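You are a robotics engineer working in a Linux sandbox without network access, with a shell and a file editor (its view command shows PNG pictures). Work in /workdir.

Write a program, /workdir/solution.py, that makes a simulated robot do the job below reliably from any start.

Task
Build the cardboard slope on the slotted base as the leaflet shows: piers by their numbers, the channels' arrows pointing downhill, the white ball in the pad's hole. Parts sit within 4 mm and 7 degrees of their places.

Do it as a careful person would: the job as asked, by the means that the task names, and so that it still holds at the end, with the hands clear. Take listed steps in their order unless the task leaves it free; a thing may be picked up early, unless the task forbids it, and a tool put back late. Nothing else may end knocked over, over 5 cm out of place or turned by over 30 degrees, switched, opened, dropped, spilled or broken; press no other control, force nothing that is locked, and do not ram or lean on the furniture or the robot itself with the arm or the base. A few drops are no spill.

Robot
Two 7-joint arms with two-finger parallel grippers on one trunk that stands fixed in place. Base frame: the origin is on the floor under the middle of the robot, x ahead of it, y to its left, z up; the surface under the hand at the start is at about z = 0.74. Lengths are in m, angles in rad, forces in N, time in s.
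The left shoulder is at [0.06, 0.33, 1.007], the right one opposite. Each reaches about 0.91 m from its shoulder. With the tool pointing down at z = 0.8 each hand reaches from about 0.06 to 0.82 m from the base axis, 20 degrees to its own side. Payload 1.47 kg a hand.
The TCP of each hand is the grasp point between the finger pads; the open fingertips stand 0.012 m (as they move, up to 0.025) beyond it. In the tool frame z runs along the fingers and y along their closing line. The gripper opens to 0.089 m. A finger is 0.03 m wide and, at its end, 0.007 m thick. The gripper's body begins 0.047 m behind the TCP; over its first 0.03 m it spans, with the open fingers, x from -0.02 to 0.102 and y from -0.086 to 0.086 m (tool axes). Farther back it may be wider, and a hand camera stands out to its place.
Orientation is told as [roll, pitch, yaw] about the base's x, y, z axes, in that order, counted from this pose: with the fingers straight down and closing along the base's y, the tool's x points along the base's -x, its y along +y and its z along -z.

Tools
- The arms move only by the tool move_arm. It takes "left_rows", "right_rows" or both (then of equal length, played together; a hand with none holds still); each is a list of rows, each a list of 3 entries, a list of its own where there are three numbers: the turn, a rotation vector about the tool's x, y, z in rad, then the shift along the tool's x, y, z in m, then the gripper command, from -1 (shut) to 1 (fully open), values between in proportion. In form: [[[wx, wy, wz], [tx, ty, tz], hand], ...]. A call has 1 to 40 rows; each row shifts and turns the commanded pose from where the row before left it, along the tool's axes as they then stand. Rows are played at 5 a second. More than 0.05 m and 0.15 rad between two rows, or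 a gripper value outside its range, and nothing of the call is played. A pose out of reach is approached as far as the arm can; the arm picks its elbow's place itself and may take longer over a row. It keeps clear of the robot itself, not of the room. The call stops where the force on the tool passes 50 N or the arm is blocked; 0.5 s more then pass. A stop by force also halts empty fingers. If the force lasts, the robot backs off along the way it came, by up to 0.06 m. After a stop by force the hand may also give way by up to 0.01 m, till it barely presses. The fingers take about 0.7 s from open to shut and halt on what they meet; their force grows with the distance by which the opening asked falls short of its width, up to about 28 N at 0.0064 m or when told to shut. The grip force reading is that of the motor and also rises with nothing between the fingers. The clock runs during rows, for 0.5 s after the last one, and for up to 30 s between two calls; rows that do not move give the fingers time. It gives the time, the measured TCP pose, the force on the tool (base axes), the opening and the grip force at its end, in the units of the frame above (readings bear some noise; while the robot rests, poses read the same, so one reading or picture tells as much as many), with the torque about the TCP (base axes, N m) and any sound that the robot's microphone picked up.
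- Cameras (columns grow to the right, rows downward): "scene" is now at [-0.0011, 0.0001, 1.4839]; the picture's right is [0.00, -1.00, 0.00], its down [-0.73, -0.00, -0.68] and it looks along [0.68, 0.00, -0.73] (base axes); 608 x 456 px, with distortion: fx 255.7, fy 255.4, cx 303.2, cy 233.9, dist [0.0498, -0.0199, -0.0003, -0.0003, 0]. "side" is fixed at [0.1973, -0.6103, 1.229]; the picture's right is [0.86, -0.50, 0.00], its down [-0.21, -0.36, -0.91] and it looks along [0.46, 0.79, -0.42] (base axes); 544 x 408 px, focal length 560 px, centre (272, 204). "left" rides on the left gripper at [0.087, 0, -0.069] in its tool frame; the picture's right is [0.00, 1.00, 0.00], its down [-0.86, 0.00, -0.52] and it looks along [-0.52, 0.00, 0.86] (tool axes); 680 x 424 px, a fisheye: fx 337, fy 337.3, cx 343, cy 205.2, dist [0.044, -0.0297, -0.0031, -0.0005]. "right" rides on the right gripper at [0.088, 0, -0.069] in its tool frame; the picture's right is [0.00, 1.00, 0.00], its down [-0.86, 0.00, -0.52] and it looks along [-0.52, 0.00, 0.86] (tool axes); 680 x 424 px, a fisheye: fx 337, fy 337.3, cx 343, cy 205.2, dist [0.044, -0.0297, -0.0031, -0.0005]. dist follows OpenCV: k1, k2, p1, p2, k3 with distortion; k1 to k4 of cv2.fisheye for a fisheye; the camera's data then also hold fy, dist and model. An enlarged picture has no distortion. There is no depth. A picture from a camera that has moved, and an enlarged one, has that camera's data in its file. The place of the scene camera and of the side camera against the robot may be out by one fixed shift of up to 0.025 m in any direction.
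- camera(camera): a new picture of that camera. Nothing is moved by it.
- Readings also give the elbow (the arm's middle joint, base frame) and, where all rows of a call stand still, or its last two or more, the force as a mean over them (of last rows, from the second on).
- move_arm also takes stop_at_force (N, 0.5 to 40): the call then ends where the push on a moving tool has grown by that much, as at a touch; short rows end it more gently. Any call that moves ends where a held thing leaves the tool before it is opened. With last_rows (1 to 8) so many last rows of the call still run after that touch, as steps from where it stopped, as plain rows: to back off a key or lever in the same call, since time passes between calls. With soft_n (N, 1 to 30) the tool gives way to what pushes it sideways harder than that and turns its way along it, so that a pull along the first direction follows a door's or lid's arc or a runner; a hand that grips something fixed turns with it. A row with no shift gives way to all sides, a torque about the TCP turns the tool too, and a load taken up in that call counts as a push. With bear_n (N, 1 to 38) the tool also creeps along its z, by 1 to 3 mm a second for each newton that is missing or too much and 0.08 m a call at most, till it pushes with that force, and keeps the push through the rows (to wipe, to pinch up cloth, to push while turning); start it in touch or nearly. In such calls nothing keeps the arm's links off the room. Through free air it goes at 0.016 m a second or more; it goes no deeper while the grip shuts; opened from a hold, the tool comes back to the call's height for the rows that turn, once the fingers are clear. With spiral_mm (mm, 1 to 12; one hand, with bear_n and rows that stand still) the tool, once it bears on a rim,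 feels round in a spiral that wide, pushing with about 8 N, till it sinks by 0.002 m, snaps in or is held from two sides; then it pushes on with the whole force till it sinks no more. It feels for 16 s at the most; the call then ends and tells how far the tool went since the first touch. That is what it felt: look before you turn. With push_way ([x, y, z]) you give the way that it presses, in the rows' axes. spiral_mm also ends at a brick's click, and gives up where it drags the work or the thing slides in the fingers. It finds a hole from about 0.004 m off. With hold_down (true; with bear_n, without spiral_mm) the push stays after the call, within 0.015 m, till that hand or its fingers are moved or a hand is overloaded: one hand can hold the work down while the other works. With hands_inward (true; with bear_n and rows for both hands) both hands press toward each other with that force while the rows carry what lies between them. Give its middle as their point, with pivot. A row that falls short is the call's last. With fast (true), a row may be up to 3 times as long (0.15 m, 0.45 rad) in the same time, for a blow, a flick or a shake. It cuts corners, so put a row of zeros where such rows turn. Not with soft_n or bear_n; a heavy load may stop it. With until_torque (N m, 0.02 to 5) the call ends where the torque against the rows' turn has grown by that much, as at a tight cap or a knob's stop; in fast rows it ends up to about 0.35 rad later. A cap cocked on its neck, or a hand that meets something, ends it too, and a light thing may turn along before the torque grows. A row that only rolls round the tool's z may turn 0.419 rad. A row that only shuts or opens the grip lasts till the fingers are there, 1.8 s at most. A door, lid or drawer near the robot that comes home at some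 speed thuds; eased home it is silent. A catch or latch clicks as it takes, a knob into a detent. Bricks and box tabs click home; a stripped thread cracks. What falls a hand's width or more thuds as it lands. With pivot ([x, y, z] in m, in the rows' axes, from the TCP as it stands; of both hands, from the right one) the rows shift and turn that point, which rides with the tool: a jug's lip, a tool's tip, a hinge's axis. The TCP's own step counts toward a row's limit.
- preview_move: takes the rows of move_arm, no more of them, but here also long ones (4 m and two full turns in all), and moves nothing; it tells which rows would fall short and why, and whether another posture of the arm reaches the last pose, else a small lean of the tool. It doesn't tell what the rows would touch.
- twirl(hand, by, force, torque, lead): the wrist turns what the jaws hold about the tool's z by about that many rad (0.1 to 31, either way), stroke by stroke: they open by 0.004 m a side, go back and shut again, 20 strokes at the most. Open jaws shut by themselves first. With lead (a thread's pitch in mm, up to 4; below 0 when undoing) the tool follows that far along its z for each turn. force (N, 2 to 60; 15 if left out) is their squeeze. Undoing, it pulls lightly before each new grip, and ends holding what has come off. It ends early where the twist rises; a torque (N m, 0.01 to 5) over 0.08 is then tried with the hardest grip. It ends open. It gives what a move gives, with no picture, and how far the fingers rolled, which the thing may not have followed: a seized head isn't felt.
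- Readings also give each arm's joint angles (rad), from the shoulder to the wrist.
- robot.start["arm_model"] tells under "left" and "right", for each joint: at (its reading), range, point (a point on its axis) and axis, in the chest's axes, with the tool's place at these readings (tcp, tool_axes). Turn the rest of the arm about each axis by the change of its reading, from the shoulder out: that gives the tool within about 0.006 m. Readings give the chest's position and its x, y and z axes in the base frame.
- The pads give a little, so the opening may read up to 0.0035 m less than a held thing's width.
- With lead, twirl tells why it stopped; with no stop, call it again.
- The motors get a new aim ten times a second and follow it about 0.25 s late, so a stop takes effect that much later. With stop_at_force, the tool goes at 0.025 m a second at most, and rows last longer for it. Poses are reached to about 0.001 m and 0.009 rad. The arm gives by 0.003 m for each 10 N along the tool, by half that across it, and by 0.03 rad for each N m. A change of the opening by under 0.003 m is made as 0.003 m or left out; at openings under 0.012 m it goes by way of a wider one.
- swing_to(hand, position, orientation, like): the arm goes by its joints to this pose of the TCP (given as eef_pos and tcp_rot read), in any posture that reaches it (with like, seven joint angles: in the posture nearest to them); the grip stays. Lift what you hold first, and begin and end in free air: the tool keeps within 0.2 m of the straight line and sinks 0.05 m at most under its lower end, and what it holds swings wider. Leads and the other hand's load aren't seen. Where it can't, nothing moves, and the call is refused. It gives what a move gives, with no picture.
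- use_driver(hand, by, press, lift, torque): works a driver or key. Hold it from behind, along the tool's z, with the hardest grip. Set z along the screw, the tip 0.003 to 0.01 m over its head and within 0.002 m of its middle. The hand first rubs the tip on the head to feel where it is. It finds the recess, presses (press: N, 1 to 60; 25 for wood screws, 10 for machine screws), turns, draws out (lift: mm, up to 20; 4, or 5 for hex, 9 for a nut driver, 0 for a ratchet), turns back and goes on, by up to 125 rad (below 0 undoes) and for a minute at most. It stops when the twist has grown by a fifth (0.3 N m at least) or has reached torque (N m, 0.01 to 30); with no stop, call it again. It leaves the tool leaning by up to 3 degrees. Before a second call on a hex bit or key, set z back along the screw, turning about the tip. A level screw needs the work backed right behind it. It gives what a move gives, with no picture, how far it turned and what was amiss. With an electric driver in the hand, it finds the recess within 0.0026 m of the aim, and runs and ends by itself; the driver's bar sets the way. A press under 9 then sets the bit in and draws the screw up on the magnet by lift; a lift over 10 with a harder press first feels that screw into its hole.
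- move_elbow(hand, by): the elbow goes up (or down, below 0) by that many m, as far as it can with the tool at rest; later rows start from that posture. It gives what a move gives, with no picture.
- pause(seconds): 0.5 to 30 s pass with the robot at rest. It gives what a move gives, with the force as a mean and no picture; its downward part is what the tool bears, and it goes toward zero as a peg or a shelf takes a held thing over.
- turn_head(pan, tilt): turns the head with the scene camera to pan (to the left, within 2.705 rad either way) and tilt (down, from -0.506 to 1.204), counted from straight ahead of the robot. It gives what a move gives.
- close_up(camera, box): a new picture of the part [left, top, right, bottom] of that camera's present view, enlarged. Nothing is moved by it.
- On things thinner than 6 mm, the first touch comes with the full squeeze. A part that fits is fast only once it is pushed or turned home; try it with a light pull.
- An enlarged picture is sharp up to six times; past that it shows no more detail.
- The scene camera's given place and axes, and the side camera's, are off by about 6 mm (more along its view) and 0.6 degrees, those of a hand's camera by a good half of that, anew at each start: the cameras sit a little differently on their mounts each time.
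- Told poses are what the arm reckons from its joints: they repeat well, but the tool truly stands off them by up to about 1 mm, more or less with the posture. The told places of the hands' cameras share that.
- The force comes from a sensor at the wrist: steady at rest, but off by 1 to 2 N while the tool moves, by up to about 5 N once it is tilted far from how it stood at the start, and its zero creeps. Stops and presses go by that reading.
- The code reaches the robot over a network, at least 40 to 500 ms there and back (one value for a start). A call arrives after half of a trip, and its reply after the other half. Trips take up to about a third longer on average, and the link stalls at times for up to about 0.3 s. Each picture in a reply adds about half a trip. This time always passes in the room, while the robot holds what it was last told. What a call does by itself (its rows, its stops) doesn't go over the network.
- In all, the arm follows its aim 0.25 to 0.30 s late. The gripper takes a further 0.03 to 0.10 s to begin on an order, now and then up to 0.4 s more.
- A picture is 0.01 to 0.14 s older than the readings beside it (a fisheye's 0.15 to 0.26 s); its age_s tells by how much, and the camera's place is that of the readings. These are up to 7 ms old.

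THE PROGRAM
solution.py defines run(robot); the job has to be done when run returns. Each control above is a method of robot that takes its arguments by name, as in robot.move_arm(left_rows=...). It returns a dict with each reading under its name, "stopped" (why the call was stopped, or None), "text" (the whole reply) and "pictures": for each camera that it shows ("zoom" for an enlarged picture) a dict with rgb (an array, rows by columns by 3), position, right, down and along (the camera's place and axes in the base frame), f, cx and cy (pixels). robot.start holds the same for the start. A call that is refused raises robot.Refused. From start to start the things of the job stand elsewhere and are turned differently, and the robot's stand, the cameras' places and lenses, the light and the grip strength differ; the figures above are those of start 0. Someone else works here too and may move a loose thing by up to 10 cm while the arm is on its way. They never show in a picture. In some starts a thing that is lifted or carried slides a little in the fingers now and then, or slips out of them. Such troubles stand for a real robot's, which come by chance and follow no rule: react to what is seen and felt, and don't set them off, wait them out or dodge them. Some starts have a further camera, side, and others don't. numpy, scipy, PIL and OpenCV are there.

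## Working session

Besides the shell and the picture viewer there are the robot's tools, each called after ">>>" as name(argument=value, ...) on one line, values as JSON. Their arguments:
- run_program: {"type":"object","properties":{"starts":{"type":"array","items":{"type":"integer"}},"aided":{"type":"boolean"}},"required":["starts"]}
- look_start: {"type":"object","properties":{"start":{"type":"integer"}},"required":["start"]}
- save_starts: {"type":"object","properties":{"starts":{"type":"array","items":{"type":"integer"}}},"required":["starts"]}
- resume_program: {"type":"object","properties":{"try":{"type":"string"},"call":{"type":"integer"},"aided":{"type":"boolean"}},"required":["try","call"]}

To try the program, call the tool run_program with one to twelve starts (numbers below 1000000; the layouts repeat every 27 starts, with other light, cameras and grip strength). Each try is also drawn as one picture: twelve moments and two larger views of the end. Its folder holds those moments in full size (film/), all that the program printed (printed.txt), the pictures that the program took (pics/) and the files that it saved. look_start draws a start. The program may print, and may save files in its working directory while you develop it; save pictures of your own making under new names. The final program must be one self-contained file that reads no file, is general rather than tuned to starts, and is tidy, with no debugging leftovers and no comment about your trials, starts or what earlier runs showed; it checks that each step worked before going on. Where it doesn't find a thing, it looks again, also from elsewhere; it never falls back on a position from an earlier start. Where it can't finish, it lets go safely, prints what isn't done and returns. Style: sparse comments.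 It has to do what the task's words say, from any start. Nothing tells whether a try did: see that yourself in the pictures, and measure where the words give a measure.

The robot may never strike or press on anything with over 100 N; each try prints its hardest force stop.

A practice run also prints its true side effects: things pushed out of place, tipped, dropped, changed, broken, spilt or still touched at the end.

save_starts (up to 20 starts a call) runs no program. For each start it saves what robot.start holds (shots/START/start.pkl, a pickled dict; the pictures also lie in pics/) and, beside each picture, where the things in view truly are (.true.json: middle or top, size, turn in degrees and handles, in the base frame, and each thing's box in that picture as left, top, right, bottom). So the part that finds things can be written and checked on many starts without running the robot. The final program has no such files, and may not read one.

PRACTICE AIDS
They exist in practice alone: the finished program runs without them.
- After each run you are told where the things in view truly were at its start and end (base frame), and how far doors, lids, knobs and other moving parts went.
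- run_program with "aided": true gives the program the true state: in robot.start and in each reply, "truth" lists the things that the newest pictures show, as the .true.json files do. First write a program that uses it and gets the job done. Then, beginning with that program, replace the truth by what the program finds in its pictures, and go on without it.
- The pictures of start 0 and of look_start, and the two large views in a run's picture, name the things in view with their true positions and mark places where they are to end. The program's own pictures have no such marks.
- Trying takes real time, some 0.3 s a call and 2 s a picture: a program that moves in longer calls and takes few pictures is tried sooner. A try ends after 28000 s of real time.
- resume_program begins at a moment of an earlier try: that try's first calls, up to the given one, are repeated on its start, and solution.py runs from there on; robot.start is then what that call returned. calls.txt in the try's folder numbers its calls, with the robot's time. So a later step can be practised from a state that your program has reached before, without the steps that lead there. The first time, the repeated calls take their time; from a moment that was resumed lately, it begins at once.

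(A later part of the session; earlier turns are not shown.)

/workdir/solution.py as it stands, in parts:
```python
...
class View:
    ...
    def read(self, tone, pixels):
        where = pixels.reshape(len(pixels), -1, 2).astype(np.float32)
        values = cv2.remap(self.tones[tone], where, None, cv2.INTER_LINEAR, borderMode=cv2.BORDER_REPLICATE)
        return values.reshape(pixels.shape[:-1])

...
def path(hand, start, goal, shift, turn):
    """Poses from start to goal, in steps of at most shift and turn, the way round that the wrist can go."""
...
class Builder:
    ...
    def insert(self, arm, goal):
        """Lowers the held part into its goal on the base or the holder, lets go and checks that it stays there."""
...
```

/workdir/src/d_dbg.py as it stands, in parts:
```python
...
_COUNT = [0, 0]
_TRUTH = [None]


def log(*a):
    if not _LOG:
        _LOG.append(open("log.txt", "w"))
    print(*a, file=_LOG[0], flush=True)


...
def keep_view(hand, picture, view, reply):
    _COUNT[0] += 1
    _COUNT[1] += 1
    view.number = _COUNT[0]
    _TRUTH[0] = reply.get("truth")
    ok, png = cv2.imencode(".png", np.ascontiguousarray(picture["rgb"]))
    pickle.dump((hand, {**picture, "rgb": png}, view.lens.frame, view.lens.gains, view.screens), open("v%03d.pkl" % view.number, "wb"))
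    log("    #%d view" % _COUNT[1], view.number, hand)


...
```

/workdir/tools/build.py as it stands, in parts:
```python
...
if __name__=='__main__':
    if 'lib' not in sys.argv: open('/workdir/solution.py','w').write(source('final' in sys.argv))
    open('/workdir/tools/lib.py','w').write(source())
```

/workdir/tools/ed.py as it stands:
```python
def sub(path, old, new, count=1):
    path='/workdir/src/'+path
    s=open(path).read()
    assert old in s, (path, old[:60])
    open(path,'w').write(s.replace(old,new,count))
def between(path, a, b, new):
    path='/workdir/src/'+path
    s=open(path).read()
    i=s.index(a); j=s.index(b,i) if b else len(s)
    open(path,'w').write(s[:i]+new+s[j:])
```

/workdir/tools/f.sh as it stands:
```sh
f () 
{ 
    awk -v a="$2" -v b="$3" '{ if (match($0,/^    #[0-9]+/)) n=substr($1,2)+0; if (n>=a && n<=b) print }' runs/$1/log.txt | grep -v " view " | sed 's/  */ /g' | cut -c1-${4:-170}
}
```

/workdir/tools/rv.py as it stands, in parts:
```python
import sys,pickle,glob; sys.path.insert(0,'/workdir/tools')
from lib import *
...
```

```bash
cd /workdir && ls runs/024_start20 | grep -v -E "^[vsfo][0-9]+.pkl" ; ls runs/024_start20/film | head -20; source tools/f.sh; f 024_start20 198 262 150 | grep -v -E "^ #[0-9]+ [0-9]+s l"
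```

```text
calls.txt
film
film.png
log.txt
pics
printed.txt
solution.py
00_0s.png
01_35s.png
02_59s.png
03_86s.png
04_116s.png
05_146s.png
06_173s.png
07_217s.png
08_272s.png
09_344s.png
10_413s.png
11_515s.png
 #198 344s r [ 765.2 -123.4 798.5] y90.9 l[ 0.3 -18. ] w39.2/0 F[ 1. -0.1 -0.2] e-0.22 J[ 0.5 0.9 -0.2 1.3 0.1 0.7 1.8] {'stop_at_force': 6} 
 confirm upper channel 0.03 [-3. 1.8 0. ] [ -0. -0. 179.6] vs truth [ 24.5 -67.3 1. ]
SETBACK upper channel the upper channel isn't where it was
 #201 347s r [ 765. -124. 898.4] y90.9 l[ 0.3 -18. ] w39.2/0 F[ 0.8 0. -0.7] e-0.23 J[ 0.5 0.8 -0.3 1.2 0.1 0.9 1.8] 
 #202 350s r [ 550.4 -398.6 1049. ] y90.2 l[15.2 -0.1] w88.9/0 F[ 0.7 0.2 -0.8] e-0.34 J[ 0.1 0.1 -0.4 1.7 0.3 1.4 1.2] 
 review pad 0.98 [ 0. -0.4 0. ] [-0.1 -0.3 -0.4]
 review lower channel 0.97 [-0.2 0.2 0.1] [ 1.6 -0.2 0.3]
 review pier 1 0.95 [-1.4 0.1 0.7] [ 0.6 -4.2 -1.9]
 review pier 2 0.81 [-0.5 -0.1 0.4] [ 0.2 -0.4 -1.5]
 review pier 3 0.91 [-0.9 -0.2 -0.4] [ 0.3 1.2 -0.6]
 review pier 4 0.97 [-0.3 -0.1 -0.1] [ 0.7 0.8 -0.3]
 review backstop 0.98 [-0.1 0.2 -0.2] [0.4 0.8 0.5]
FIND upper channel [ 784. -121. 750.]
 #208 363s r [ 549.4 -199.3 1078.7] y-4.9 l[ 0.1 -5.1] w88.9/0 F[0.5 0.1 0.3] e-0.31 J[ 0.3 0. -0. 1.7 -0. 1.3 -2.8] 
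seek upper channel 0.82 [762.9 -54. 739.7] [ -0.1 0. -89.7]
 confirm upper channel 0.73 [ 0. -2.4 0. ] [0. 0.1 0.4] vs truth [ 1.5 -0.1 0.2]
== upper channel right cost 25.4 grip [ 0. -7.6 33.2] [162. 0. 180.] open 40 to base [608.5 95.8 825.1] [ 0. 8.3 -90.1]
 #212 367s r [ 549.5 -199.6 1078.7] y-5.1 l[ 0.2 -5.1] w88.9/0 F[ 0.6 0.2 -0.5] e-0.31 J[ 0.3 0. -0. 1.7 -0. 1.3 -2.8] 
 #213 371s r [752.6 -53.9 896.1] y-88.9 l[ 0.3 -18.2] w39.6/0 F[ 1. 0.4 -0.6] e-0.21 J[ 0.5 0.9 -0.2 1.1 0. 0.9 -1.2] 
 confirm upper channel 0.98 [-1. -1.5 0.3] [ 0.1 0. -0.2] vs truth [-0.1 0.9 0.8]
 #215 376s r [742.7 -52.5 798.5] y-88.9 l[ 0.3 -18.1] w39.6/0 F[ 0.7 0.2 -0.4] e-0.20 J[ 0.5 0.9 -0.2 1.2 0. 0.7 -1.2] {'stop_at_force': 6} 
 confirm upper channel 0.99 [ 0.6 0.3 -0.2] [ 0.2 -0. -0.2] vs truth [0.2 0.2 0.6]
 #217 377s r [743.1 -54.5 797.2] y-89.9 l[ 0. -18.6] w39.6/0 F[ 0.1 0.6 -0.7] e-0.20 J[ 0.5 0.9 -0.2 1.3 0. 0.7 -1.1] 
 #218 378s r [743.3 -53. 797.8] y-89.9 l[ 0. -18.7] w39.6/0 F[ 0.8 0.2 -0.5] e-0.20 J[ 0.5 0.9 -0.2 1.2 0. 0.7 -1.1] 
 #219 379s r [743.4 -54.2 798. ] y-89.9 l[ 0. -18.7] w39.6/0 F[ 0.9 0.2 -0.2] e-0.20 J[ 0.5 0.9 -0.2 1.2 0. 0.7 -1.1] 
 #220 382s r [751.4 -54.5 773.1] y-89.9 l[ 0. -18.7] w39.6/0 F[ 0.5 0.1 -0.3] e-0.20 J[ 0.5 1. -0.2 1.2 0. 0.7 -1.1] {'stop_at_force': 5} 
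 at grip [-0.7 -0.2 0.1] [-0.5 -0.1 0.2] 
 #221 383s r [751.4 -54.5 773.5] y-89.9 l[ 0. -18.7] w32.3/17 F[0.8 0.1 0. ] e-0.20 J[ 0.5 1. -0.2 1.2 0. 0.7 -1.1] 
 #222 385s r [751.5 -54.7 791.2] y-89.9 l[ 0. -18.7] w32.3/17 F[ 0.3 0.2 -0.8] e-0.20 J[ 0.5 1. -0.2 1.2 0. 0.7 -1.1] 
 #223 388s r [598.7 89.7 882.2] y-91.2 l[ 7.8 -18.3] w32.3/16 F[ 0.5 0.5 -0.6] e-0.18 J[ 0.8 0.6 -0.2 1.6 0. 0.6 -0.9] 
 inspect upper channel base 0.98 [ 0. -1.2 -0.1] [ 0. 0. -0.] part 0.88 [-0.7 -0.8 0.9] [-0.3 0.5 0.1] dev [-3.3 -3.2 24. ] [-0. 0.3 0.5] vs truth [-0
 #225 390s r [601.9 89.8 872.3] y-91.8 l[ 7.6 -18.3] w32.3/16 F[ 0.8 0. -0.5] e-0.18 J[ 0.8 0.6 -0.2 1.6 0. 0.6 -0.8] {'stop_at_force': 5} 
 inspect upper channel base 0.98 [-0. -1.1 0.3] [0. 0. 0.] part 0.86 [-0.3 -0.1 -0.1] [-0.3 -0. 0.1] dev [-2.1 -0.1 13.6] [-0.3 0.3 -0.1] vs truth [-0
 ready [-2.1 -0.1 13.6] [-0.3 0.3 -0.1]
 #227 394s r [602.4 90.7 862.9] y-91.8 l[ 7.9 -18.5] w32.3/17 F[0.9 0. 1.3] e-0.18 J[ 0.8 0.6 -0.2 1.6 0. 0.6 -0.8] {'stop_at_force': 4} stopped in ro
 down [-1.7 0.5 4.2] [-0.2 0.5 0. ]
 #228 395s r [602.3 90.6 863.4] y-91.7 l[ 7.6 -18.3] w32.3/17 F[ 1.1 0. -0.2] e-0.18 J[ 0.8 0.6 -0.2 1.6 0. 0.6 -0.8] 
 #229 413s r [601.2 91.9 861. ] y-90.8 l[ 8.5 -19.1] w32.8/16 F[2.8 0.1 5.5] e-0.18 J[ 0.8 0.6 -0.2 1.6 -0. 0.6 -0.8] {'bear_n': 7, 'spiral_mm': 3, 'p
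 TEXT the right tool went since the first touch: [-0.0017, -0.0003, -0.001]
 SPIRAL [-2.9 -0.6 2.2] [0.3 0.8 1.1]
 inspect upper channel base 0.95 [ 0.9 -1. -0.2] [0. 0. 0.1] part 0.84 [-0.2 -0.7 0.9] [-2.2 1.5 0.1] dev [-3.8 -0.9 3.5] [-1.9 2.3 1.2] vs truth [-0.
 #231 415s r [599.1 91.4 871.9] y-91.4 l[ 7.4 -18.3] w32.8/17 F[ 1. -0.1 -0.9] e-0.18 J[ 0.8 0.6 -0.2 1.6 -0. 0.6 -0.8] 
 inspect upper channel base 0.98 [ 0.4 -1.2 0. ] [ 0. 0. -0.] part 0.87 [-0.1 0. 0.5] [-0.8 0. -0.1] dev [-3.9 -3.1 14.6] [-3.4 1.4 0.3] vs truth [-0.
 #233 417s r [600.8 89.9 870.8] y-91.9 l[ 6.3 -21.5] w32.8/16 F[ 0.8 0. -0.2] e-0.18 J[ 0.9 0.6 -0.2 1.6 -0.1 0.6 -0.8] {'stop_at_force': 5} 
 inspect upper channel base 0.97 [-0.5 -1.6 -0.1] [0. 0. 0.] part 0.88 [-0. -0. -0.4] [ 0.1 -0.2 -0. ] dev [-1.2 0.2 13.9] [-0.1 0.3 -0.1] vs truth [-
 #235 418s r [600.9 91.2 869.8] y-91.9 l[ 6.3 -21.5] w32.8/17 F[ 1. 0.3 -0.4] e-0.18 J[ 0.9 0.6 -0.2 1.6 -0.1 0.6 -0.8] 
 ready [-2.3 0.3 12.7] [-0.1 0.3 -0.1]
 #236 422s r [601.4 92.4 861.9] y-91.9 l[ 6.6 -21.8] w32.3/16 F[0.5 0.4 0.9] e-0.18 J[ 0.9 0.6 -0.2 1.6 -0.1 0.5 -0.8] {'stop_at_force': 4} stopped in
 down [-2.5 0.9 4.8] [ 0.3 0.6 -0. ]
 #237 423s r [601.2 91.1 862.7] y-92.0 l[ 6. -21.7] w32.3/17 F[0.7 0.6 0.2] e-0.18 J[ 0.9 0.6 -0.2 1.6 -0.1 0.5 -0.8] 
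 #238 440s r [603.4 90.9 859.6] y-93.1 l[ 6.8 -22. ] w32.3/16 F[-1.1 0.2 6.4] e-0.18 J[ 0.8 0.6 -0.2 1.6 -0.1 0.5 -0.7] {'bear_n': 7, 'spiral_mm': 3, 
 TEXT the right tool went since the first touch: [0.0016, -0.0026, -0.0014]
 SPIRAL [-0.8 3. 2.8] [ 0.5 1.3 -1. ]
 inspect upper channel base 0.96 [ 0.4 -1.1 0. ] [ 0. 0. -0.] part 0.87 [-0. -0. 0.7] [-0.4 1.1 0.4] dev [-1.5 2.4 3.2] [ 0.1 2.4 -0.5] vs truth [ 0.3
 #240 442s r [604. 89.3 872.2] y-92.5 l[ 6.5 -21.9] w32.3/16 F[ 0.7 -0.1 -0.3] e-0.18 J[ 0.8 0.6 -0.2 1.6 -0.1 0.6 -0.7] 
 inspect upper channel base 0.96 [ 1.8 -1. 0.1] [0. 0. 0.] part 0.84 [ 0.2 -0.4 -0.3] [-0. 0. 0.] dev [-2.8 2.6 15.3] [-0.1 1.9 -0.1] vs truth [-0.5 0
 #242 444s r [601.8 89.5 870.9] y-92.2 l[ 4.7 -21.6] w32.3/16 F[ 1.3 -0.3 -0.5] e-0.18 J[ 0.9 0.6 -0.2 1.6 -0.1 0.6 -0.7] {'stop_at_force': 5} 
 inspect upper channel base 0.97 [ 0.8 -1. -0.1] [ 0. 0. -0.] part 0.88 [-0.3 0.2 -0. ] [ 0.2 -0.2 0.1] dev [-1.4 0.4 14.3] [-0.2 -0.2 -0.1] vs truth 
 #244 446s r [600.9 90.4 869.7] y-92.2 l[ 4.7 -21.6] w32.3/17 F[ 0.7 0. -0.2] e-0.18 J[ 0.9 0.6 -0.2 1.6 -0.1 0.6 -0.7] 
 ready [-2.1 -0.5 13. ] [-0.2 -0.2 -0.1]
 #245 449s r [602. 90.9 861.8] y-92.0 l[ 5.1 -22. ] w32.3/16 F[1.1 0.1 1.2] e-0.18 J[ 0.9 0.6 -0.2 1.6 -0.1 0.6 -0.7] {'stop_at_force': 4} stopped in 
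 down [-1.7 0.7 5.1] [0.2 0.2 0.2]
 #246 450s r [601.7 89.7 862.4] y-92.0 l[ 5. -21.9] w32.3/16 F[ 1.1 0.4 -0.4] e-0.18 J[ 0.9 0.6 -0.2 1.6 -0.1 0.6 -0.7] 
 #247 467s r [600.9 93.7 857. ] y-92.1 l[ 5. -22.6] w32.3/17 F[ 2. -0.1 7. ] e-0.17 J[ 0.8 0.6 -0.2 1.6 -0.2 0.5 -0.7] {'bear_n': 7, 'spiral_mm': 3, '
 TEXT the right tool went since the first touch: [-0.0014, 0.0022, -0.0003]
 SPIRAL [-3.7 -0.2 0. ] [0.8 0.1 0.2]
 inspect upper channel base 0.97 [ 0.1 -0.9 0.5] [0. 0. 0.1] part 0.86 [-0.1 -0. 0.5] [-0.3 -0.1 -0.1] dev [-3.1 0.1 0. ] [ 0.5 0. -0.1] vs truth [-0.
 #249 470s r [600.9 93.5 857. ] y-92.1 l[ 5. -22.5] w38.5/0 F[ 0.8 -0.1 -0.3] e-0.17 J[ 0.8 0.6 -0.2 1.6 -0.2 0.5 -0.7] 
 #250 471s r [598.6 93.3 886.1] y-92.2 l[ 4.9 -21.8] w38.5/0 F[ 0.8 0.2 -0.5] e-0.18 J[ 0.8 0.6 -0.2 1.6 -0.2 0.6 -0.7] 
 inspect upper channel base 0.93 [ 1.6 -1.5 -0.9] [0. 0. 0.1] part 0.94 [1.4 0.5 1. ] [ 3. 0.2 -0.1] dev [1.4 0. 1. ] [ 3. 0.2 -0.1] vs truth [-0.8 0.
== ball right cost 6.0 grip [ 0. 3.3 20.2] [-180. -22. -90.] open 33 to base [ 607.8 -169.2 780. ] [22. 0. -0.1]
 #253 476s r [598.7 93.4 899.8] y-92.2 l[ 4.8 -21.7] w38.5/0 F[ 1.1 0.2 -0.6] e-0.19 J[ 0.8 0.6 -0.2 1.6 -0.2 0.7 -0.7] 
 #254 482s r [ 627.8 -286.3 894.5] y89.7 l[-22.3 0.4] w33.2/0 F[ 0.6 0.3 -0.7] e-0.19 J[ 0.9 0.7 -0.9 1.7 0.1 1.1 1.6] 
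 confirm ball 1.0 [-0.3 1.2 0. ] [0. 0. 0.] vs truth [-0.2 0.8 0.5]
 #256 487s r [ 627.4 -284.5 792.7] y89.8 l[-22.1 0.2] w33.2/0 F[ 0.8 0. -0.2] e-0.17 J[ 0.9 0.8 -0.8 1.7 0.2 0.9 1.7] {'stop_at_force': 6} 
 confirm ball 0.96 [-0.4 -0.3 0. ] [0. 0. 0.] vs truth [-0.6 0.6 0.5]
 #258 488s r [ 628.6 -284.4 792.9] y89.8 l[-22.1 0.2] w33.2/0 F[ 0.4 -0.5 0.1] e-0.17 J[ 0.9 0.8 -0.8 1.7 0.2 0.9 1.6] 
 #259 489s r [ 628.5 -285.7 792.7] y89.8 l[-22.1 0.2] w33.2/0 F[ 0.4 -0.2 -0.5] e-0.18 J[ 0.9 0.8 -0.8 1.7 0.2 0.9 1.6] 
 #260 491s r [ 628.7 -285.6 769.4] y89.8 l[-22.1 0.2] w33.2/0 F[ 0.9 -0.2 0. ] e-0.17 J[ 0.8 0.8 -0.8 1.7 0.2 0.8 1.7] {'stop_at_force': 5} 
 at grip [ 0.3 -0.3 0.5] [-0.2 0.1 0.2] 
 #261 492s r [ 628.7 -285.6 769.6] y89.8 l[-22.1 0.2] w18.7/19 F[ 1.3 -0.3 -0.1] e-0.17 J[ 0.8 0.8 -0.8 1.7 0.2 0.8 1.7] 
 #262 494s r [ 629.1 -285.6 787. ] y89.8 l[-22.1 0.2] w18.7/18 F[ 1. 0.3 -0.2] e-0.17 J[ 0.9 0.8 -0.8 1.7 0.2 0.9 1.6] 
```

```bash
cd /workdir && source tools/f.sh; f 024_start20 36 58 190; for d in runs/024_*; do echo -n "$d "; for p in 1 2; do grep "inspect pier $p" $d/log.txt | tail -1 | sed 's/.*dev//; s/  */ /g' | tr '\n' ' '; done; echo; done
```

```text
 holder fit 0.62 vs truth [ 0.6 -2.7 0. ]
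 confirm pier 1 0.46 [ 0.6 -1. -0. ] [ 0. -0.2 -0.8] vs truth [ 0.8 -2.6 -0. ]
 #37 75s l [714. 141.1 885.4] y-178.4 l[ -0.3 -10.1] w20.5/0 F[0.2 0.2 0. ] e0.27 J[ 0.3 0.7 0. 1.4 -0.1 0.9 0.4] {'stop_at_force': 6} 
 holder fit 0.61 vs truth [-0.1 -2.4 0. ]
 confirm pier 1 0.45 [-0.1 -0.6 0. ] [-0. 0.1 -0.3] vs truth [ 0.3 -2.5 -0. ]
 #39 76s l [711.2 139.2 885. ] y-179.3 l[ 0. -10.1] w20.5/0 F[0.4 0.1 0.2] e0.27 J[ 0.3 0.7 0. 1.4 -0.1 0.9 0.4] 
 #40 80s l [711.2 139.3 835. ] y-179.3 l[ 0. -10.1] w20.5/0 F[ 0.1 -0.2 0.5] e0.27 J[ 0.3 0.7 0. 1.4 -0.1 0.8 0.4] {'stop_at_force': 5} 
 at grip [-0.3 0.2 -0.4] [-0. 0.1 0.1] 
 #41 81s l [711.2 139.7 835. ] y-179.3 l[ 0.1 -10.1] w5.9/27 F[0. 0.6 0.4] e0.27 J[ 0.3 0.7 0. 1.4 -0.1 0.8 0.4] 
 #42 83s l [711.2 139.5 853.5] y-179.3 l[ 0. -10.1] w5.9/27 F[ 0.4 0.4 -0.1] e0.27 J[ 0.3 0.7 0. 1.4 -0.1 0.9 0.4] 
 #43 86s l [608.9 148.8 864.4] y-179.4 l[ -0. -10.2] w5.9/27 F[-0.1 -0.2 0. ] e0.28 J[ 0.3 0.4 0. 1.9 -0.1 0.7 0.4] 
 inspect pier 1 base 0.94 [ 0.2 0. -0.2] [0. 0. 0.] part 0.96 [ 0.1 0.2 -0.8] [ 0.1 -0.1 -0.2] dev [-0.9 1.9 28.8] [ 0.2 -0.2 0.3] vs truth [ 1.2 -1.2 0.6]
 #46 88s l [608.5 148.4 852.5] y-179.3 l[ 0. -10.1] w5.9/27 F[ 0.1 -0.1 0.7] e0.28 J[ 0.3 0.4 0. 1.9 -0.1 0.7 0.4] {'stop_at_force': 5} 
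 inspect pier 1 base 0.94 [ 0.5 -0.2 -0.4] [0. 0. 0.] part 0.96 [ 0.6 -0.3 -0.1] [-0. -0. 0.1] dev [-0.3 1.4 17. ] [ 0.1 -0.2 0.5] vs truth [ 0.4 -1.2 -0.4]
 #49 89s l [607.5 148.4 850.6] y-179.3 l[ 0. -10.1] w5.9/27 F[-0.1 0. 0.3] e0.28 J[ 0.3 0.4 0. 1.9 -0.1 0.7 0.4] 
 ready [-0.3 0.4 15.1] [ 0.1 -0.2 0.5]
 #50 91s l [607.6 148.8 844.8] y-179.4 l[ 0.1 -10.1] w5.9/28 F[0.2 0.2 0.5] e0.28 J[ 0.3 0.4 0. 1.9 -0.1 0.6 0.4] {'stop_at_force': 4} stopped in row 8 (left hand): the force on the tool cha
 down [-0.7 0.5 9.3] [ 0.1 -0.1 0.4]
 #51 92s l [607.5 148. 846.4] y-179.4 l[ 0.1 -10.1] w5.9/27 F[0. 0.1 0.7] e0.28 J[ 0.3 0.4 0. 1.9 -0.1 0.6 0.4] 
 #52 110s l [607.7 149.6 834.8] y179.8 l[ -0. -10.1] w5.9/27 F[-4.7 -1.3 8. ] e0.28 J[ 0.3 0.4 0. 2. -0.1 0.6 0.4] {'bear_n': 7, 'spiral_mm': 3, 'push_way': [-0.1731303578851868, 0.001549840
 TEXT the left tool went since the first touch: [0.0002, 0.0009, 0.0]
 SPIRAL [-1.5 0.6 -0.7] [ 0.1 -0.1 -0.4]
 inspect pier 1 base 0.88 [-0.6 -0.2 0.2] [ 0. 0. -0.] part 0.89 [ 0.5 -0. 1.4] [-0.3 -0.3 0. ] dev [-0.2 0.6 0.1] [-0.2 -0.5 -0.3] vs truth [-0.2 -1.1 0.3]
 #55 112s l [607.3 149.4 834.8] y179.8 l[ -0. -10.1] w12.1/0 F[0.1 0.5 0.5] e0.28 J[ 0.3 0.4 0. 2. -0.1 0.6 0.4] 
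 #56 114s l [609.1 153. 865.8] y-179.7 l[ 0. -10.1] w12.1/0 F[0.1 0.1 0.5] e0.29 J[ 0.3 0.4 0. 1.9 -0.1 0.7 0.4] 
 inspect pier 1 base 0.86 [0.8 0.3 0.3] [0. 0. 0.] part 0.90 [-0.8 0.5 -0.5] [ 0. -0.6 0.6] dev [-1.3 0.4 -0.5] [ 0. -0.6 0.6] vs truth [ 1. -1.4 -0.1]
== pier 2 left cost 0.1 grip [ 0. 0. 72.8] [-180. 0. 90.] open 20 to base [609.8 37.2 746.3] [ 0. 0. -89.9]
runs/024_start14  [-1.2 0.1 -0.4] [0. 0.3 0.1] vs truth [-0.2 -0.7 -0. ]  [-0.5 0.1 0.2] [ 0.1 -0.2 -0.7] vs truth [-0.4 -1. 0.9] 
runs/024_start15  [-1.3 0.4 -0.4] [ 0. 0.4 -0.2] vs truth [-0.4 1.1 0.3]  [-1. 0.1 0.2] [ 0.3 0.7 -0.5] vs truth [-0.5 1.3 1.1] 
runs/024_start16  [-1.5 0. -0.3] [ 0.1 0.5 -0.4] vs truth [-0.5 0.6 0.2]  [-1. 0.5 0.3] [-0.1 0.8 -0.1] vs truth [0.5 0.4 0.9] 
runs/024_start17  [ 1.2 -0.4 -0.3] [-0.1 -0.1 0. ] vs truth [-1.2 -0.1 -0.6]  [0.8 0.1 0. ] [-0.3 0. -0.7] vs truth [-1. -0.4 1.5] 
runs/024_start18  [ 1.2 0.1 -0.3] [-0.1 -0.3 0.1] vs truth [ 0. -0. -0.]  [0. 0.4 0.3] [-0.1 0.6 -0.4] vs truth [ 0.8 -0.7 1. ] 
runs/024_start19  [ 1.3 -0.2 -0.5] [ 0.1 -0.2 -0.1] vs truth [-0.7 -1.7 -0.3]  [0.6 0. 0.2] [ 0. -0.1 -0.3] vs truth [-1.1 -1.9 0.7] 
runs/024_start20  [-1.3 0.4 -0.5] [ 0. -0.6 0.6] vs truth [ 1. -1.4 -0.1]  [-0.7 -0.1 0.2] [0.1 0.4 0.4] vs truth [-0.3 -1.4 0.2] 
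runs/024_start21  [ 1. -0.2 -0.2] [-0. -0.2 -0. ] vs truth [ 0.4 -0.2 -0.1]  [0.9 0.1 0.2] [-0.3 -0.5 -0.6] vs truth [0.3 0.2 1.5] 
runs/024_start22  [-1.2 0. -0.3] [ 0.1 0.4 -0.2] vs truth [-1.3 -0.4 0. ]  [-0.7 -0.4 0.3] [ 0.1 0.6 -0. ] vs truth [-1.4 -0.2 1.1] 
runs/024_start23  [ 1.6 0.5 -0.5] [-0.1 -0.4 -0.7] vs truth [ 0.5 0.8 -0.1]  [0.7 0.3 0.1] [ 0.2 -0.4 -0.2] vs truth [0.7 0.4 0.8] 
runs/024_start24  [ 1.6 -0.3 -0.5] [-0. -0.2 -0.4] vs truth [ 0.4 0. -0.1]  [ 1. -0.3 0.3] [-0.2 -0.5 -0.1] vs truth [ 0.7 -0.2 1.2] 
runs/024_start25  [-1.3 -0.3 -0.5] [ 0.1 0.3 -0.1] vs truth [ 0.6 -0.8 -0.5]  [-0.7 -0.1 0.2] [-0.2 0.4 -0. ] vs truth [ 0.8 -0.7 0.8] 
```

```bash
cd /workdir && cat > /tmp/e2.py <<'E'
import sys; sys.path.insert(0,"/workdir/tools")
from ed import *
OLD='''    ok, png = cv2.imencode'''
NEW='''    for t in _TRUTH[0] or []:
        if t["name"] in ("card pier", "card backstop") and t.get("tilt", 0) < 8:
            key = round(t["size"][2] * 1000)
            if abs(_TILTS.get(key, 0) - t.get("tilt", 0)) >= 2:
                log("NOTE tilt", key, t["tilt"], "%.0f %.0f %.0f" % tuple(np.array(t["centre"]) * 1000))
                _TILTS[key] = t["tilt"]
    ok, png = cv2.imencode'''
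sub('d_dbg.py',OLD,NEW); sub('d_dbg.py','_TRUTH = [None]','_TRUTH = [None]\n_TILTS = {}')
s=open('/workdir/runs/024_start20/solution.py').read()
open('/workdir/solution.py','w').write(s.replace(OLD,NEW).replace('_TRUTH = [None]','_TRUTH = [None]\n_TILTS = {}'))
E
python /tmp/e2.py; grep -n "^DROPS" solution.py
```

```text
847:DROPS = []
```

>>> run_program(starts=[20], aided=true)

```text
start 20: the program ran to its end; ended at 395 s after 242 calls; force stops 0; side effects: none; picture: runs/026_start20/film.png
truly, at the start (base frame, m): card pier middle [0.713, 0.142, 0.798], turned -88.0 degrees; card pier middle [0.709, 0.262, 0.79], turned -88.0 degrees; card pier middle [0.714, 0.102, 0.776], turned -88.0 degrees; card pier middle [0.71, 0.222, 0.769], turned -88.0 degrees; card backstop middle [0.712, 0.182, 0.776], turned -88.0 degrees; card channel middle [0.709, -0.196, 0.749], turned -101.0 degrees; card channel middle [0.781, -0.125, 0.749], turned -89.0 degrees; target pad middle [0.567, -0.367, 0.748], turned -96.0 degrees; white ball middle [0.629, -0.289, 0.749], turned 162.0 degrees; pier holder middle [0.712, 0.182, 0.749], turned -88.0 degrees; metal spacer middle [0.626, -0.448, 0.76], turned -90.0 degrees; orange ball middle [0.582, -0.472, 0.755], turned 90.0 degrees
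truly, at the end (base frame, m): card pier middle [0.609, 0.15, 0.798], turned -90.0 degrees; card pier middle [0.609, 0.04, 0.79], turned -90.0 degrees; card pier middle [0.609, -0.01, 0.776], turned -90.0 degrees; card pier middle [0.609, -0.12, 0.769], turned -90.0 degrees; card backstop middle [0.609, -0.205, 0.776], turned -90.0 degrees; card channel middle [0.609, -0.066, 0.793], turned -90.0 degrees; card channel middle [0.609, 0.095, 0.836], turned -90.0 degrees; target pad middle [0.609, -0.167, 0.766], turned -90.0 degrees; white ball middle [0.609, -0.167, 0.781], turned 136.0 degrees; metal spacer middle [0.626, -0.448, 0.76], turned -90.0 degrees; orange ball middle [0.582, -0.472, 0.755], turned 90.0 degrees; metal spacer middle [0.626, -0.496, 0.76], turned -90.0 degrees; metal spacer middle [0.674, -0.448, 0.76], turned -90.0 degrees; orange ball middle [0.582, -0.52, 0.755], turned 90.0 degrees; metal spacer middle [0.674, -0.496, 0.76], turned -90.0 degrees; metal spacer middle [0.626, -0.544, 0.76], turned -90.0 degrees
The slope is built.
```

```bash
cd /workdir && python tools/brief.py 026; grep -B6 "NOTE tilt" runs/026_start20/log.txt | sed 's/  */ /g' | cut -c1-150 | head -60; source tools/f.sh; f 024_start20 57 200 130 | grep -E "^ #[0-9]+ [0-9]+s|==|SPIRAL" | awk '/==/{print; next} {print $1,$2,$3,$4,$5,$6,$7,$8}' | head -90
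```

```text
026_start20: P1:L P2:L P3:L~ [#99 NOTE tilt 61 2 608 -11 776] [#103 NOTE tilt 61 0 609 -10 776] P4:L pad:R~ B:L lo:R up:R25 ball:R #238 394s
 #97 152s l [605.2 -11. 816.8] y179.3 l[ 0.4 -10.5] w5.9/27 F[ 0.7 -0.4 0.4] e0.21 J[ 0.6 0.6 0. 1.6 -0.2 0.7 0.7] {'stop_at_force': 4} stopped in row
 down [ 0.2 -0.5 7.7] [ 0. -0.2 0.1]
 #98 153s l [604.8 -10.9 818.8] y178.7 l[ 0.7 -10.6] w5.9/27 F[ 1.3 -1. 0.7] e0.21 J[ 0.6 0.6 0. 1.6 -0.2 0.7 0.7] 
 #99 156s l [605.1 -12.3 808.6] y-180.0 l[ 1.4 -10.3] w5.9/28 F[1.3 0.1 1.5] e0.21 J[ 0.6 0.7 0. 1.6 -0.2 0.7 0.7] {'bear_n': 7, 'spiral_mm': 3, 'push
 TEXT the left tool went since the first touch: [0.0002, -0.0007, -0.0082]
 SPIRAL [ 1. -0.7 -0.5] [-0.1 0.7 0.9]
NOTE tilt 61 2 608 -11 776
 #100 view 38 left
 #101 view 39 right
 inspect pier 3 base 0.97 [-1.1 0.1 1.6] [0. 0. 0.] part 0.73 [-0.5 0.2 0.6] [0.3 0.7 0.7] dev [ 1.1 -0.6 -0.1] [0.1 1.4 1.7] vs truth [ 0.3 -1.3 1.9]
 #102 159s l [605.1 -12.3 808.6] y-180.0 l[ 1.4 -10.3] w12.1/0 F[ 0.4 -0.2 0.2] e0.21 J[ 0.6 0.7 0. 1.6 -0.2 0.7 0.7] 
 #103 161s l [605.5 -12.2 844.9] y-180.0 l[ 1.4 -10.3] w12.1/0 F[ 0.2 -0.1 0. ] e0.21 J[ 0.6 0.6 0. 1.6 -0.2 0.8 0.7] 
NOTE tilt 61 0 609 -10 776
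== pier 2 left cost 0.1 grip [ 0. 0. 72.8] [-180. 0. 90.] open 20 to base [609.8 37.2 746.3] [ 0. 0. -89.9]
#59 116s r [ 549.5 -342.1 1050.4] y90.0
#60 117s l [608.4 153.1 893.9] y-179.7 l[
#61 118s l [708.5 259.4 893.1] y-178.0 l[
#63 120s l [710.5 258.8 867.5] y-178.1 l[
#65 125s l [710. 259.9 818.1] y-178.0 l[
#66 126s l [710.1 258.9 818.4] y-178.0 l[
#67 127s l [710.4 259.5 836.1] y-178.0 l[
#68 132s l [609.9 37.1 846.1] y-180.0 l[
#71 133s l [608.9 37.5 834.1] y-179.5 l[
#74 138s l [608.7 38.5 818.4] y-179.6 l[
#75 139s l [609.3 37.8 818.6] y-179.6 l[
#76 141s l [608.4 37.3 853.6] y-179.6 l[
== pier 3 left cost 4.2 grip [ 0. -3.2 62.5] [-180. -10. 90.] open 20 to base [608.9 -12. 746.1] [ 0. 0. -89.9]
#79 143s r [ 549.4 -392.1 1051. ]
#80 144s l [609. 37.3 892.5] y-179.6 l[
#81 146s l [712.4 98.2 894.7] y-177.9 l[
#83 149s l [711.1 96.6 842.5] y-178.0 l[
#85 150s l [711. 99.1 843. ] y-177.9
#86 153s l [710.8 99.4 807.9] y-177.9 l[
#87 154s l [710.8 99.5 808.1] y-177.9 l[
#88 156s l [710.3 99.3 825.5] y-177.9 l[
#89 159s l [605.6 -12.3 836. ] y-179.8
#92 161s l [605.2 -12.5 825.4] y179.7 l[
#95 162s l [605.4 -11.3 823.2] y179.7 l[
#96 167s l [605.1 -11.3 808.2] y179.7 l[
#97 168s l [605. -11.3 808. ] y179.7
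#98 170s l [604.8 -10.8 842.7] y179.7 l[
== pier 4 left cost 4.5 grip [ 0. -3.2 46.5] [-180. -10. 90.] open 20 to base [ 608.9 -121.5 746.8] [ 0. 0. -89.9]
#101 173s r [ 548.9 -502.5 1051.2] y89.9
#102 174s l [604.5 -11.3 893.9] y179.7 l[
#103 176s l [706.9 217.7 895.6] y-178.5 l[
#105 180s l [707.1 218.5 828. ] y-177.8
#107 181s l [708.4 219.4 825.8] y-177.8 l[
#108 184s l [708. 219.5 792.6] y-177.8 l[
#109 185s l [708. 219.6 792.7] y-177.8 l[
#110 186s l [707.8 219.4 810.9] y-177.8 l[
#111 191s l [ 603.9 -121.4 821.4] y-179.8
#114 193s l [ 604.1 -120.3 806.9] y179.8
#117 195s l [ 606. -120.9 807.3] y178.7
#118 197s l [ 605.8 -121.3 801. ]
#119 198s l [ 605.8 -120.9 802. ]
#120 201s l [ 605.5 -121.3 792.5] y179.8
SPIRAL [ 0.5 -0.5 1.2] [-0.4 0.6 1.1]
#123 203s l [ 605.4 -121.3 792.4] y179.8
#124 205s l [ 605.4 -121.1 827.3] y179.7
== pad right cost 1.1 grip [ 0. 0. 29.6] [180. 0. -0.] open 62 to base [ 608.6 -168.3 756.7] [ 0. 0. 90.2]
#127 207s l [ 605.6 -120.7 894.6] y179.7
#128 211s l [ 548.5 212.8 1048.2] y-90.1
#129 211s r [ 548.8 -501.9 1051.1] y89.9
#130 217s r [ 566.3 -367.7 881.6] y-96.8
#132 222s r [ 567.3 -367.8 786. ]
#134 223s r [ 567.4 -366.7 784.9] y-96.6
#135 225s r [ 567.3 -366.7 769.6] y-96.6
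#136 226s r [ 567.3 -366.7 769.7] y-96.6
#137 228s r [ 567.1 -366.6 787.9] y-96.6
#138 231s r [ 609.2 -167.9 809.9] y-90.1
#140 233s r [ 608.4 -165.4 797.8] y-90.0
#142 234s r [ 608.4 -165.6 795.7] y-90.1
#143 236s r [ 609. -166.4 790.5] y-90.1
#144 237s r [ 609. -166.4 792.7] y-90.1
#145 255s r [ 610.2 -165.9 785.7] y-90.1
SPIRAL [-0. -1.4 -2.2] [-0. -0.1 -0. ]
#147 257s r [ 610. -166. 785.8] y-90.2
#148 259s r [ 611.8 -167.2 817.4] y-90.2
== backstop left cost 7.9 grip [ 0. -9.1 63.9] [180. -35. 90.] open 20 to base [ 608.6 -204.8 745.3] [ 0. 0. -90.2]
#150 261s r [ 610.6 -167.5 888.3] y-90.1
#151 267s r [ 525.4 -560.2 1050.8] y90.1
#152 267s l [ 548.7 212.6 1048.1] y-90.3
#153 272s l [703.8 177.8 885. ] y-178.0
#155 274s l [702.5 177.7 840.9] y-178.4 l[
#157 275s l [703.1 178.5 841.8] y-178.4 l[
#158 278s l [702.4 178.5 809.4] y-178.4 l[
#159 279s l [702.5 178.6 809.5] y-178.5 l[
#160 281s l [702.6 178.8 827.2] y-178.4 l[
#161 286s l [ 597.8 -204.2 836.1] y179.6
#164 288s l [ 598.3 -204.4 823.1] y-179.8
#167 290s l [ 599.4 -204.6 822.9] y-179.8
#168 294s l [ 599.2 -204.8 808.9] y-179.8
#169 295s l [ 600.3 -204.6 809. ]
#170 297s l [ 599.8 -204.2 844.8] y-179.9
== lower channel right cost 0.0 grip [ 0. 0. 29.7] [180. 0. -0.] open 42 to base [608.7 -64.6 783. ] [ 0. 8.3 -89.9]
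#173 300s l [ 599.5 -203.8 896.4] y-179.8
#174 305s l [ 549.9 316.1 1047.8] y-90.1
#175 306s r [ 525.3 -560. 1050.8] y90.3
#176 309s r [ 709. -196.7 879. ]
#178 314s r [ 706.2 -195.4 788.8] y79.5
#180 315s r [ 708.9 -195.8 792.4] y79.5
#181 315s r [ 707.6 -195.4 792.3] y79.5
#182 318s r [ 708.1 -195.7 770.7] y79.5
```

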